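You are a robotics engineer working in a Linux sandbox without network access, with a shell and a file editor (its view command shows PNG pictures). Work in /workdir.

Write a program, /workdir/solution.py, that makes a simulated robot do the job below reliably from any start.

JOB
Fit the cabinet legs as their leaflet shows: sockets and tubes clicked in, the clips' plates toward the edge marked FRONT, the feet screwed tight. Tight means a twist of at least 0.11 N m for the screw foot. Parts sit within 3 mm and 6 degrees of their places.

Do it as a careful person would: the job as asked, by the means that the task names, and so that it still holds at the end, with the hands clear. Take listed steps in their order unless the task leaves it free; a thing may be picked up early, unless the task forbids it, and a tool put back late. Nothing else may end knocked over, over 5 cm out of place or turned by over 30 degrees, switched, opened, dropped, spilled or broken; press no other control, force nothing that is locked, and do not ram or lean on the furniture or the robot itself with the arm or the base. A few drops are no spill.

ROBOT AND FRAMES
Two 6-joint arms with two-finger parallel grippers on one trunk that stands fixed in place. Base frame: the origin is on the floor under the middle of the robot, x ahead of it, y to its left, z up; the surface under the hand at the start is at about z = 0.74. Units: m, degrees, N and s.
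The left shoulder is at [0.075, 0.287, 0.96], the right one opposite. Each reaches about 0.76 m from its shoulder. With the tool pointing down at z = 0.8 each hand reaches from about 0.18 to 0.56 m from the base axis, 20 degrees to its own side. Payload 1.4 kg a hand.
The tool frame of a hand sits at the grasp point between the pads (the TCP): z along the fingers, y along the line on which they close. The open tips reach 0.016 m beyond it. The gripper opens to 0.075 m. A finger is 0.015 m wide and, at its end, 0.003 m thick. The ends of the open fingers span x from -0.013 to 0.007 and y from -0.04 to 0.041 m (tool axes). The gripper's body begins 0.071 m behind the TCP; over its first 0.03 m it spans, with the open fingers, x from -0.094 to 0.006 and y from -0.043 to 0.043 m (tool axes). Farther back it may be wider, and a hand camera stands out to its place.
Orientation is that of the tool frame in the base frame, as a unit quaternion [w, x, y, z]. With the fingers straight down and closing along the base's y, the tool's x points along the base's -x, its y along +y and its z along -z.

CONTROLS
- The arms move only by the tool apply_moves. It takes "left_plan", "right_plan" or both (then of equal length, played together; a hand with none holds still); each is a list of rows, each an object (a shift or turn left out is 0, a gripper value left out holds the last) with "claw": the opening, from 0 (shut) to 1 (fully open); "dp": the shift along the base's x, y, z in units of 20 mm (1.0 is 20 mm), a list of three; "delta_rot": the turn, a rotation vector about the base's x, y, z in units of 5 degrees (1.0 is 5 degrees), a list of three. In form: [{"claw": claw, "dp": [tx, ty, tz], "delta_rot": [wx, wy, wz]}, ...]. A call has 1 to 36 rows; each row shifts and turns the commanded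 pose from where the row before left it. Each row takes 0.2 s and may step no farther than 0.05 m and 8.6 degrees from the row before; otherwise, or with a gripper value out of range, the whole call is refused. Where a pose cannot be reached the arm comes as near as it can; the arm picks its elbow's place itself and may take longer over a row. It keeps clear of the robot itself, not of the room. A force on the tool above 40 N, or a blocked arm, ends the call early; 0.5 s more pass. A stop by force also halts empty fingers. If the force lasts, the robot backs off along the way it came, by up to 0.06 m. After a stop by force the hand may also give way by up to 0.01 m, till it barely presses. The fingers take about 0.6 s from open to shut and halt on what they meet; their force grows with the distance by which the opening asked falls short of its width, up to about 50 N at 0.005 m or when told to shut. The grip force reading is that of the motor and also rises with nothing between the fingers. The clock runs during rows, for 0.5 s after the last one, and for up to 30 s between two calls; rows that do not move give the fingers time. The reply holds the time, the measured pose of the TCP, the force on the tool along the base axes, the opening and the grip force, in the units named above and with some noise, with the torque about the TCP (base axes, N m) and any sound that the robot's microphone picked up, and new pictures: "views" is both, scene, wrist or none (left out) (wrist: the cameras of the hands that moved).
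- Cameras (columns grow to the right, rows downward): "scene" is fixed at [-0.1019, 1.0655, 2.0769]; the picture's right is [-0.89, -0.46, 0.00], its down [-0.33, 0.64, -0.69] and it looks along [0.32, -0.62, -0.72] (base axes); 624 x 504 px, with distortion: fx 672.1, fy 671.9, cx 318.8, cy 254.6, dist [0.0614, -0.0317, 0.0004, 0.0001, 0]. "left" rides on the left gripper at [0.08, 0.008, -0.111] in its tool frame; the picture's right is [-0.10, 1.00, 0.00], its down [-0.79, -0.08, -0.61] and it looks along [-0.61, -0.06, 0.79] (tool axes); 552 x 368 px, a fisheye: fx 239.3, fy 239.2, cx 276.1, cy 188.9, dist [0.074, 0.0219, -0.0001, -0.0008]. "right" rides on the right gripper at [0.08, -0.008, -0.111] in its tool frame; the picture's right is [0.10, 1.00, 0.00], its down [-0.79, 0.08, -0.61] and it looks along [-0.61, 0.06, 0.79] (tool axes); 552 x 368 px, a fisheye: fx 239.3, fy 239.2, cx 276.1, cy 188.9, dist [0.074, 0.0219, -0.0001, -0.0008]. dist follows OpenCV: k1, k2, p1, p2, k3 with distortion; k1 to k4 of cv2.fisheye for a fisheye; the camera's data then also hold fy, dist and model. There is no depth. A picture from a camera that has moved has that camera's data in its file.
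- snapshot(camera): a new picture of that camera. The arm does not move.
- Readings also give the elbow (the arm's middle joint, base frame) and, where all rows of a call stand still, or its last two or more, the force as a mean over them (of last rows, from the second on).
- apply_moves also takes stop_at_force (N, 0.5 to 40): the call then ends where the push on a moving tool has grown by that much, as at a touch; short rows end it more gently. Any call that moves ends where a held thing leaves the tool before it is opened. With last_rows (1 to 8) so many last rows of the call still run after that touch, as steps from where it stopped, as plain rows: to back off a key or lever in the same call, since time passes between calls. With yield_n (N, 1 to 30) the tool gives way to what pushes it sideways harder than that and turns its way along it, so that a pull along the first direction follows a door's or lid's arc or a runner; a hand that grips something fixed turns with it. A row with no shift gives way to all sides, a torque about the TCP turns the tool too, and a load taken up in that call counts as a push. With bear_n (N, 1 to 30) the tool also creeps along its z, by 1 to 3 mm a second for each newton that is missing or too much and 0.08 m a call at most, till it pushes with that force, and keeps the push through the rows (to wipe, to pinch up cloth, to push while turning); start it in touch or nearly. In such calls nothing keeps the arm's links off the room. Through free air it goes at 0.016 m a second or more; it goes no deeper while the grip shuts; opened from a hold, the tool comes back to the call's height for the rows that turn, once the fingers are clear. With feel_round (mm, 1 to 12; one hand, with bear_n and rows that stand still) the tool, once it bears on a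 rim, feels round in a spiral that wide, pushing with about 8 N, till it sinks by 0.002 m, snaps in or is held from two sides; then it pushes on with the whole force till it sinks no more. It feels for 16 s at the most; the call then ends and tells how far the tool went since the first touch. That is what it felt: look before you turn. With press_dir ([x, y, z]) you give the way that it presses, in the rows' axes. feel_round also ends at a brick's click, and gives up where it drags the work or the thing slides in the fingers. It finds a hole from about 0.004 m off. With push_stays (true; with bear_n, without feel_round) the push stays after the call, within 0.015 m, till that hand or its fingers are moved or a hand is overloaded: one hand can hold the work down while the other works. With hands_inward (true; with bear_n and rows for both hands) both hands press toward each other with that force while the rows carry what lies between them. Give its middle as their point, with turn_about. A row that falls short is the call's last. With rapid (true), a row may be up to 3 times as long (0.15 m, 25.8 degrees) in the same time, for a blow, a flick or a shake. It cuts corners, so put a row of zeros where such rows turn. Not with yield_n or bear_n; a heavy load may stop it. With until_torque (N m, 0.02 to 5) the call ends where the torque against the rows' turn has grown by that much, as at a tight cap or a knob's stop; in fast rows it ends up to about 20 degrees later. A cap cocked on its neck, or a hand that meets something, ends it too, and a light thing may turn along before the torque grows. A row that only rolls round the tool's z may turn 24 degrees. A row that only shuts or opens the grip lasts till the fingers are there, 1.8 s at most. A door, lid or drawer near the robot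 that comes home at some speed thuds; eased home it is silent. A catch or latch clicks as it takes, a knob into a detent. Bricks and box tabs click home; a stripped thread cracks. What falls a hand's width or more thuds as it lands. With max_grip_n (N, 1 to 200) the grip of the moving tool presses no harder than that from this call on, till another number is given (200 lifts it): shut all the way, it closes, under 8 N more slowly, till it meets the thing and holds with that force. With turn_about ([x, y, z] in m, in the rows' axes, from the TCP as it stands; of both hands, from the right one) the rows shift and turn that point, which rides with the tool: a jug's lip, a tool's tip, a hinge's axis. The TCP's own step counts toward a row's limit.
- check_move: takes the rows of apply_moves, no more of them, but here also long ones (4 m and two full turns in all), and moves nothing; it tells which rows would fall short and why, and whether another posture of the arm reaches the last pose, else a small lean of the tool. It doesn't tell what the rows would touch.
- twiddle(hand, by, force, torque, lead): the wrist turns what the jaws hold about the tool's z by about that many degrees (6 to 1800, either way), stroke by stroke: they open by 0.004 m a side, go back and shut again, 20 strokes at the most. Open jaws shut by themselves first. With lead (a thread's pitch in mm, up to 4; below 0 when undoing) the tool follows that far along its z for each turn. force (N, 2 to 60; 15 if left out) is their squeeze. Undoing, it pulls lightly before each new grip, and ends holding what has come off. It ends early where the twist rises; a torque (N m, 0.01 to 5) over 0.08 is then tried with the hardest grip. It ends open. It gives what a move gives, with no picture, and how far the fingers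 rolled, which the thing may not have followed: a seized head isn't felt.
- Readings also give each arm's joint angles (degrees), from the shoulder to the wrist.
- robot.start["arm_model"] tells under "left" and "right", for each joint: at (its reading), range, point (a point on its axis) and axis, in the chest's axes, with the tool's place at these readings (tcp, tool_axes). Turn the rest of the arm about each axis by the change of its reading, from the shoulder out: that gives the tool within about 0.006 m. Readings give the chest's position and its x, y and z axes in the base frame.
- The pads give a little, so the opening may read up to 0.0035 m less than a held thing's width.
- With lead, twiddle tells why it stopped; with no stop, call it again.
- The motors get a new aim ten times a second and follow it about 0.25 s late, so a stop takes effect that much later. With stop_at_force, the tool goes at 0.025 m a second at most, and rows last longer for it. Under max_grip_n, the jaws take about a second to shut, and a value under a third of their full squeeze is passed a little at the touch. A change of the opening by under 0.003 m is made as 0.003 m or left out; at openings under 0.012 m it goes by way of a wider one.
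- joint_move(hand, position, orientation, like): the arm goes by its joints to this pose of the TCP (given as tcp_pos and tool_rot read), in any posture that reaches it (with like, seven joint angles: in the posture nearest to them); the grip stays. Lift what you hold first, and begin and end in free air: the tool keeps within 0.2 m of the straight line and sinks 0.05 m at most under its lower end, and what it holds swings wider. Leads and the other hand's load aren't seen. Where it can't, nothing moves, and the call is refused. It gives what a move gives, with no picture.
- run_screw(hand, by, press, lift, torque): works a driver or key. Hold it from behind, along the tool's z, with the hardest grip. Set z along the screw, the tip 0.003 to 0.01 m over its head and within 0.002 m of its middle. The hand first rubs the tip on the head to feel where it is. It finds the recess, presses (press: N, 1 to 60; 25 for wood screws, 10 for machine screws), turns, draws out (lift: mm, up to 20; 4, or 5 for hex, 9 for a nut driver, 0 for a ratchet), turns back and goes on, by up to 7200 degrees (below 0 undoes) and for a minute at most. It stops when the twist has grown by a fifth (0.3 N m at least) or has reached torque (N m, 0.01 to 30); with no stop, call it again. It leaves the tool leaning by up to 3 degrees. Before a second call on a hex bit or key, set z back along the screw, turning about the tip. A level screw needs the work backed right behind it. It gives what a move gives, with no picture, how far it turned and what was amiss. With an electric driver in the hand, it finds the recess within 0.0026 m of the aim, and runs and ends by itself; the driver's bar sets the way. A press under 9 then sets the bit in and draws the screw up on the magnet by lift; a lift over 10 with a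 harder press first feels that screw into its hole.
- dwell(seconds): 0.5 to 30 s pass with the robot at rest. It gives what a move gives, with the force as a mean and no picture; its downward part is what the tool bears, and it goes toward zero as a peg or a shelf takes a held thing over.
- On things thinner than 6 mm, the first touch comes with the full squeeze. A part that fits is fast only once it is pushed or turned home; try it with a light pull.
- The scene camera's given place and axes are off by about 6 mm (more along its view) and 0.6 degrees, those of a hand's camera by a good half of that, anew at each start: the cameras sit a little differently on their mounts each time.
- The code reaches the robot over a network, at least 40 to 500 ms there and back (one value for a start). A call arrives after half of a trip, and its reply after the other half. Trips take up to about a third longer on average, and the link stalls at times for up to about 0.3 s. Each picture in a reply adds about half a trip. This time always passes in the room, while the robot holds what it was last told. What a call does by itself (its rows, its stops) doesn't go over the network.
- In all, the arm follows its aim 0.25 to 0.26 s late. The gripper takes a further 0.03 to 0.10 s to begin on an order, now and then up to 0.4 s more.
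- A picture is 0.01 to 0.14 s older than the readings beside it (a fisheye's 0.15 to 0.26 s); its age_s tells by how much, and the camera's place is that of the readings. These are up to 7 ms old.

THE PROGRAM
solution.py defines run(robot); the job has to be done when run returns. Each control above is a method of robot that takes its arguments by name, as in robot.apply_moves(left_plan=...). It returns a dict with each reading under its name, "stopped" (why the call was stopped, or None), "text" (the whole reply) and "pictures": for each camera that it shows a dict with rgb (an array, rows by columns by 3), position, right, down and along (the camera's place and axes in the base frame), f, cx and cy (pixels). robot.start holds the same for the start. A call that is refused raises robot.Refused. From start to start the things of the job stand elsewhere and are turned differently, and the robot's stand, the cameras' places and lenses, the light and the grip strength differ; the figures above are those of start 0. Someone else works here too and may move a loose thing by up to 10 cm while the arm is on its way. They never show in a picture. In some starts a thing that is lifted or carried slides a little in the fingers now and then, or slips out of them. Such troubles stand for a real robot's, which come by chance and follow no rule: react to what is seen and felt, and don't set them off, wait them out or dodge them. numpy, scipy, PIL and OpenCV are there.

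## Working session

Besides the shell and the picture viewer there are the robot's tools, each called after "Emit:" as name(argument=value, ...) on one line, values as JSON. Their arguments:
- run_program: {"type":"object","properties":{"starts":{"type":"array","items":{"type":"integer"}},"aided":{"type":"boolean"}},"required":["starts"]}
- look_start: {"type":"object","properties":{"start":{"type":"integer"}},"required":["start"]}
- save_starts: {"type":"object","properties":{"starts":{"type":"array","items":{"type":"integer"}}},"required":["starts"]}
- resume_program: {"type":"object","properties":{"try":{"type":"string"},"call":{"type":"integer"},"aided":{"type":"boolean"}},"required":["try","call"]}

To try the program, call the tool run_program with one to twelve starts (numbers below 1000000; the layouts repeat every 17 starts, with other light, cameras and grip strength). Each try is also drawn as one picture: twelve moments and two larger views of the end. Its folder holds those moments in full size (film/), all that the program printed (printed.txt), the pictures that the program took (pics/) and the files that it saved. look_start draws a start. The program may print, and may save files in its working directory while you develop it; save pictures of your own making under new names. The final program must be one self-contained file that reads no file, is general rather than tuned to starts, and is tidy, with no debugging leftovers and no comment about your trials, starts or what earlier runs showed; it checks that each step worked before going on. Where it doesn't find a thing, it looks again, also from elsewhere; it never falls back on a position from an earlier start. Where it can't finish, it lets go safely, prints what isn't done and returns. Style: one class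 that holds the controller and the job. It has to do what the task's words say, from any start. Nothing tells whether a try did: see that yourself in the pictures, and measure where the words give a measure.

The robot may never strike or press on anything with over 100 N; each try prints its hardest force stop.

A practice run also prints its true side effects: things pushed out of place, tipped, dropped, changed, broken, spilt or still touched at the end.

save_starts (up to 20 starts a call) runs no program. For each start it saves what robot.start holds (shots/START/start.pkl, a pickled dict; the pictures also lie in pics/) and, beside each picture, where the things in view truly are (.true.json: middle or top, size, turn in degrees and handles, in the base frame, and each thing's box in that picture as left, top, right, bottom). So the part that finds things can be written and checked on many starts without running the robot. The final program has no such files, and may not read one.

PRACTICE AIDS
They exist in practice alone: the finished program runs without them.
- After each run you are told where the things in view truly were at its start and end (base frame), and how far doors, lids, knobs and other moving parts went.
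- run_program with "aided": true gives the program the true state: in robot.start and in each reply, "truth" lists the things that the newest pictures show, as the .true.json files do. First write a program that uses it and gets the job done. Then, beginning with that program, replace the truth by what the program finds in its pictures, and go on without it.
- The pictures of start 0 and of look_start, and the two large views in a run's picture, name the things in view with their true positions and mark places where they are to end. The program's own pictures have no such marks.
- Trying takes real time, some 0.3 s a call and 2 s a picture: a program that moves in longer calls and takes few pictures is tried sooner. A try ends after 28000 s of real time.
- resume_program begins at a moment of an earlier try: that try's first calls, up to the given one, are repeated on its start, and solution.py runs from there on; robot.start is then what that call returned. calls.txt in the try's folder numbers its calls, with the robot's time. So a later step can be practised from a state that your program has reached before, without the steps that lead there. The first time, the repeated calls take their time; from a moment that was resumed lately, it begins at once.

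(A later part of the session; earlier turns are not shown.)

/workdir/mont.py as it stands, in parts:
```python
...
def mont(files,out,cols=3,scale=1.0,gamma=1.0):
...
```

View /workdir/pics/m.png

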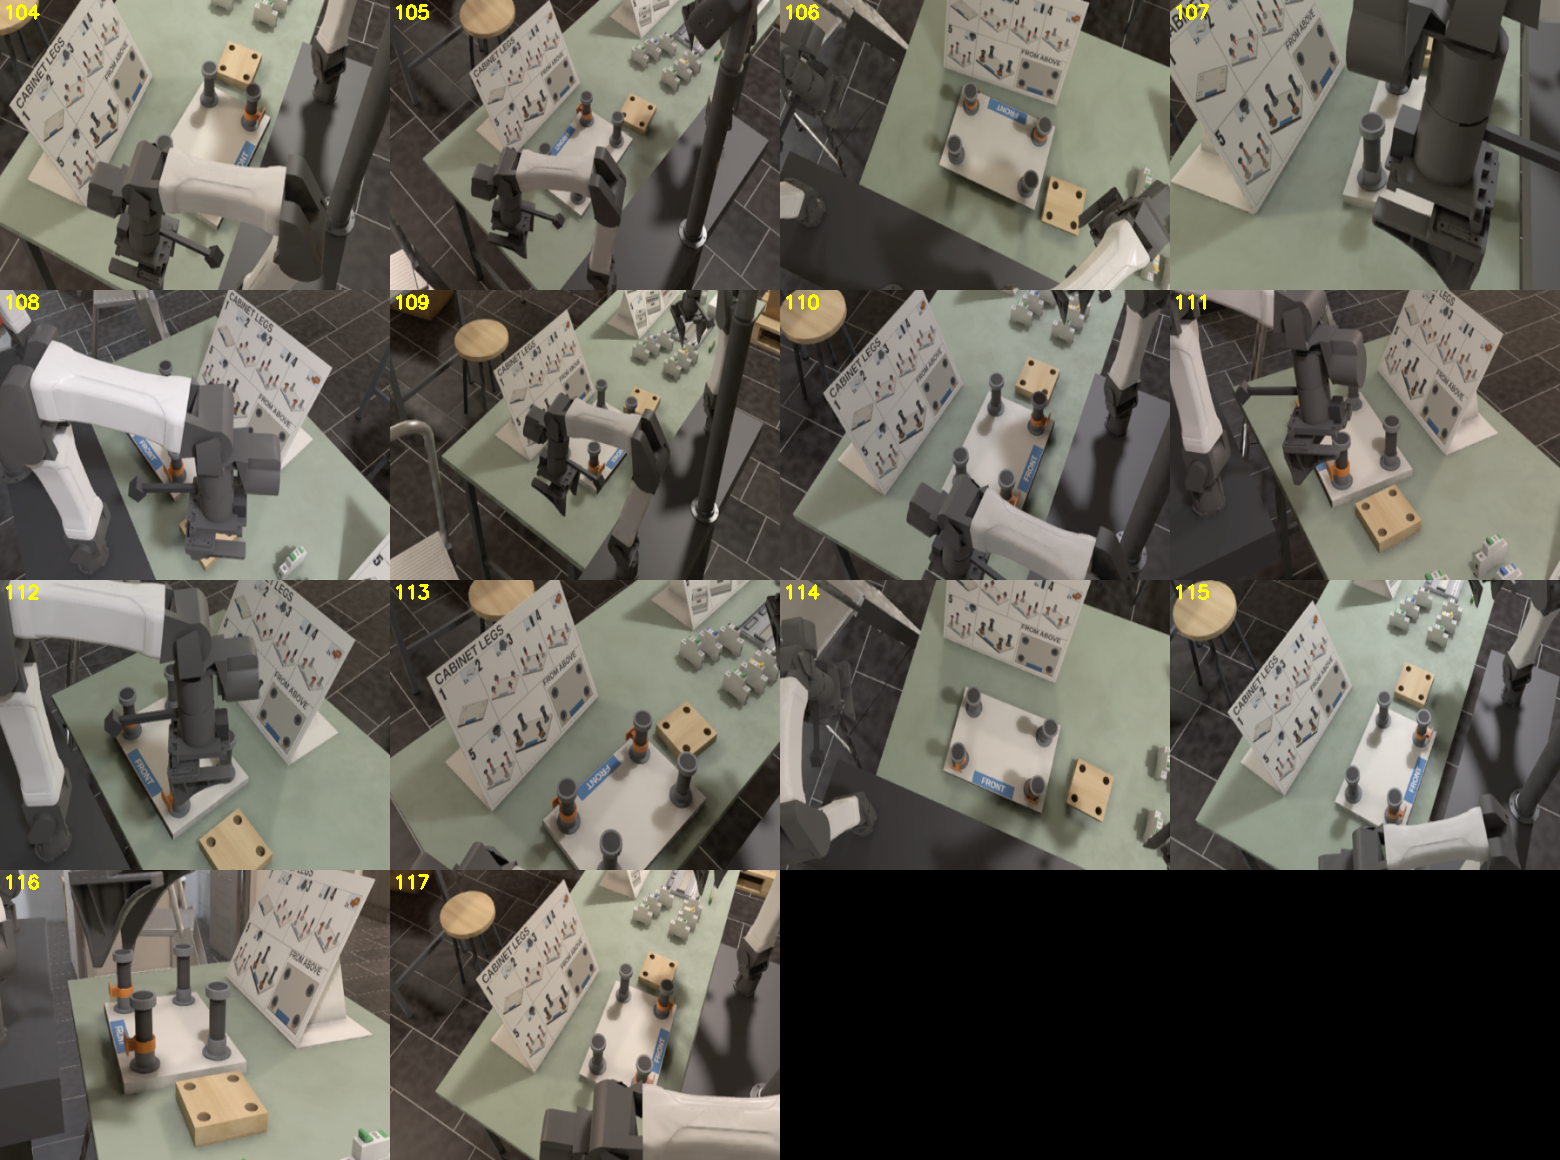

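Emit:
run_program(starts=[118,119,120])

```text
start 118: the program ran to its end; ended at 2075 s after 975 calls; force stops 0; side effects: none; picture: runs/052_start118/film.png
truly, at the start (base frame, m): cabinet floor panel middle [0.382, -0.05, 0.749], turned 90.0 degrees; plinth clip middle [0.267, 0.292, 0.751], turned -58.0 degrees; plinth clip middle [0.228, 0.206, 0.751], turned -91.0 degrees; leg socket middle [0.518, 0.273, 0.759], turned -102.0 degrees; leg tube middle [0.392, 0.169, 0.782], turned -89.0 degrees; screw foot middle [0.209, -0.293, 0.759], turned 35.0 degrees; leg socket middle [0.479, -0.476, 0.759], turned -86.0 degrees; leg tube middle [0.412, 0.268, 0.756], turned -80.0 degrees; screw foot middle [0.265, -0.437, 0.759], turned -73.0 degrees; leg socket middle [0.525, 0.182, 0.759], turned -67.0 degrees; leg tube middle [0.316, 0.16, 0.782], turned -79.0 degrees; screw foot middle [0.576, -0.378, 0.759], turned -171.0 degrees; leg socket middle [0.588, -0.275, 0.759], turned -99.0 degrees; leg tube middle [0.34, 0.293, 0.782], turned -71.0 degrees; screw foot middle [0.5, -0.282, 0.759], turned -27.0 degrees; thick pine block middle [0.345, -0.33, 0.753], turned -90.0 degrees
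truly, at the end (base frame, m): cabinet floor panel middle [0.379, -0.049, 0.749], turned 90.0 degrees; plinth clip middle [0.456, -0.174, 0.797], turned 90.0 degrees; plinth clip middle [0.458, 0.076, 0.797], turned 90.0 degrees; leg socket middle [0.45, 0.076, 0.767], turned 0.0 degrees; leg tube middle [0.305, -0.173, 0.805], turned -28.0 degrees; screw foot middle [0.306, -0.173, 0.847], turned 125.0 degrees; leg socket middle [0.449, -0.174, 0.767], turned 90.0 degrees; leg tube middle [0.307, 0.076, 0.805], turned 151.0 degrees; screw foot middle [0.307, 0.076, 0.847], turned -87.0 degrees; leg socket middle [0.307, 0.076, 0.767], turned 0.0 degrees; leg tube middle [0.449, -0.174, 0.805], turned -4.0 degrees; screw foot middle [0.45, 0.076, 0.847], turned -156.0 degrees; leg socket middle [0.305, -0.174, 0.767], turned 180.0 degrees; leg tube middle [0.45, 0.076, 0.805], turned -41.0 degrees; screw foot middle [0.449, -0.174, 0.847], turned -42.0 degrees; green lever breaker middle [0.325, -0.54, 0.778], turned -93.0 degrees
All four legs are fitted and tight.

start 119: the program ran to its end; ended at 1891 s after 858 calls; force stops 0; side effects: none; picture: runs/052_start119/film.png
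truly, at the start (base frame, m): cabinet floor panel middle [0.422, -0.001, 0.749], turned -101.0 degrees; plinth clip middle [0.289, 0.318, 0.751], turned 157.0 degrees; plinth clip middle [0.277, 0.241, 0.751], turned -96.0 degrees; leg socket middle [0.58, 0.339, 0.759], turned -115.0 degrees; leg tube middle [0.445, 0.237, 0.782], turned -73.0 degrees; screw foot middle [0.278, -0.299, 0.759], turned -65.0 degrees; leg socket middle [0.634, -0.274, 0.759], turned -96.0 degrees; leg tube middle [0.454, 0.308, 0.782], turned -85.0 degrees; screw foot middle [0.537, -0.353, 0.759], turned 65.0 degrees; leg socket middle [0.568, 0.247, 0.759], turned -81.0 degrees; leg tube middle [0.373, 0.271, 0.782], turned -88.0 degrees; screw foot middle [0.549, -0.438, 0.759], turned -87.0 degrees; leg socket middle [0.521, -0.259, 0.759], turned 128.0 degrees; leg tube middle [0.368, 0.341, 0.782], turned -71.0 degrees; screw foot middle [0.418, -0.415, 0.759], turned 55.0 degrees; thick pine block middle [0.395, -0.28, 0.753], turned -90.0 degrees
truly, at the end (base frame, m): cabinet floor panel middle [0.42, -0.002, 0.749], turned -100.0 degrees; plinth clip middle [0.366, 0.135, 0.797], turned -100.0 degrees; plinth clip middle [0.321, -0.111, 0.797], turned -101.0 degrees; leg socket middle [0.514, 0.108, 0.767], turned -10.0 degrees; leg tube middle [0.329, -0.112, 0.805], turned -97.0 degrees; screw foot middle [0.47, -0.138, 0.846], turned -90.0 degrees; leg socket middle [0.328, -0.112, 0.767], turned -10.0 degrees; leg tube middle [0.47, -0.138, 0.805], turned -82.0 degrees; screw foot middle [0.514, 0.108, 0.847], turned -63.0 degrees; leg socket middle [0.373, 0.134, 0.767], turned -100.0 degrees; leg tube middle [0.514, 0.108, 0.805], turned 67.0 degrees; screw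 foot middle [0.329, -0.112, 0.847], turned 113.0 degrees; leg socket middle [0.47, -0.138, 0.767], turned -100.0 degrees; leg tube middle [0.373, 0.134, 0.805], turned -21.0 degrees; screw foot middle [0.373, 0.134, 0.847], turned -105.0 degrees; green lever breaker middle [0.375, -0.49, 0.778], turned -93.0 degrees
All four legs are fitted and tight.

start 120: the program ran to its end; ended at 1919 s after 914 calls; force stops 0; side effects: none; picture: runs/052_start120/film.png
truly, at the start (base frame, m): cabinet floor panel middle [0.417, -0.089, 0.749], turned -87.0 degrees; plinth clip middle [0.295, 0.212, 0.751], turned -85.0 degrees; plinth clip middle [0.274, 0.149, 0.751], turned -97.0 degrees; leg socket middle [0.544, 0.226, 0.759], turned -81.0 degrees; leg tube middle [0.458, 0.151, 0.756], turned 69.0 degrees; screw foot middle [0.639, -0.388, 0.759], turned -161.0 degrees; leg socket middle [0.53, -0.432, 0.759], turned -87.0 degrees; leg tube middle [0.458, 0.224, 0.782], turned -116.0 degrees; screw foot middle [0.514, -0.521, 0.759], turned -59.0 degrees; leg socket middle [0.548, 0.137, 0.759], turned -78.0 degrees; leg tube middle [0.378, 0.139, 0.782], turned -76.0 degrees; screw foot middle [0.287, -0.324, 0.759], turned 110.0 degrees; leg socket middle [0.527, -0.341, 0.759], turned -64.0 degrees; leg tube middle [0.361, 0.21, 0.756], turned -124.0 degrees; screw foot middle [0.277, -0.442, 0.759], turned -87.0 degrees; thick pine block middle [0.395, -0.38, 0.753], turned -90.0 degrees
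truly, at the end (base frame, m): cabinet floor panel middle [0.418, -0.091, 0.749], turned -87.0 degrees; plinth clip middle [0.332, 0.029, 0.797], turned -86.0 degrees; plinth clip middle [0.347, -0.22, 0.798], turned -87.0 degrees; leg socket middle [0.483, 0.038, 0.767], turned -177.0 degrees; leg tube middle [0.355, -0.22, 0.805], turned 108.0 degrees; screw foot middle [0.34, 0.029, 0.847], turned -172.0 degrees; leg socket middle [0.498, -0.211, 0.767], turned 3.0 degrees; leg tube middle [0.483, 0.038, 0.805], turned -53.0 degrees; screw foot middle [0.483, 0.038, 0.846], turned -23.0 degrees; leg socket middle [0.34, 0.029, 0.767], turned 93.0 degrees; leg tube middle [0.498, -0.211, 0.805], turned -86.0 degrees; screw foot middle [0.355, -0.22, 0.846], turned -155.0 degrees; leg socket middle [0.355, -0.22, 0.767], turned 3.0 degrees; leg tube middle [0.34, 0.029, 0.805], turned 166.0 degrees; screw foot middle [0.498, -0.211, 0.846], turned -143.0 degrees; thick pine block middle [0.395, -0.38, 0.753], turned -90.0 degrees
All four legs are fitted and tight.
```

```bash
cd /workdir; md5sum solution.py sol_050.py runs/05[012]_*/solution.py | awk '{print $1}' | sort | uniq -c; cat runs/05[012]_*/printed.txt | sort | uniq -c; python3 lint.py | grep -v "unused local"; python3 - <<'E'
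import glob,cv2,numpy as np,mont
ims=[]
for d in sorted(glob.glob('runs/052_*')):
    im=cv2.imread(d+'/film.png')[600:];im=(255*(im/255.)**.75).astype(np.uint8)
    cv2.putText(im,d.split('start')[1],(3,22),0,.7,(0,255,255),2);ims.append(im)
mont.mont(ims,'pics/m.png',1)
E
```

```text
     19 0ba8737c8f3a7ffa800ad46c684b6dcf
     17 All four legs are fitted and tight.
unused globals {'_', 'grasps_of', 'surface'}
unused methods set() stored never read set() self undefined set()
long []
words []
```

View /workdir/pics/m.png

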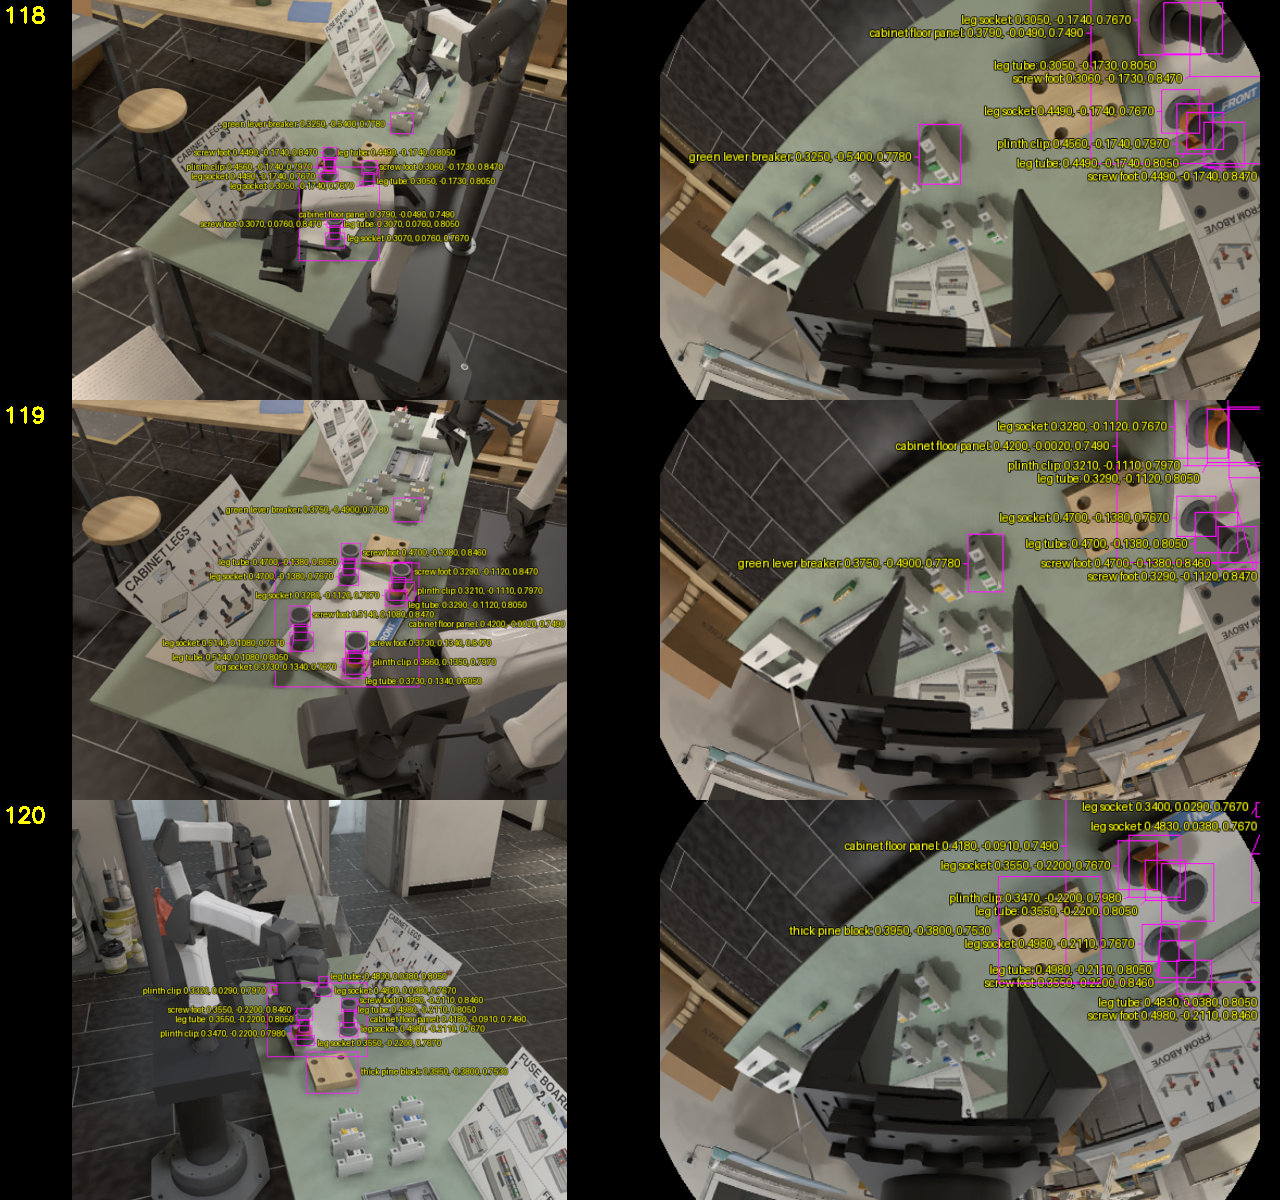

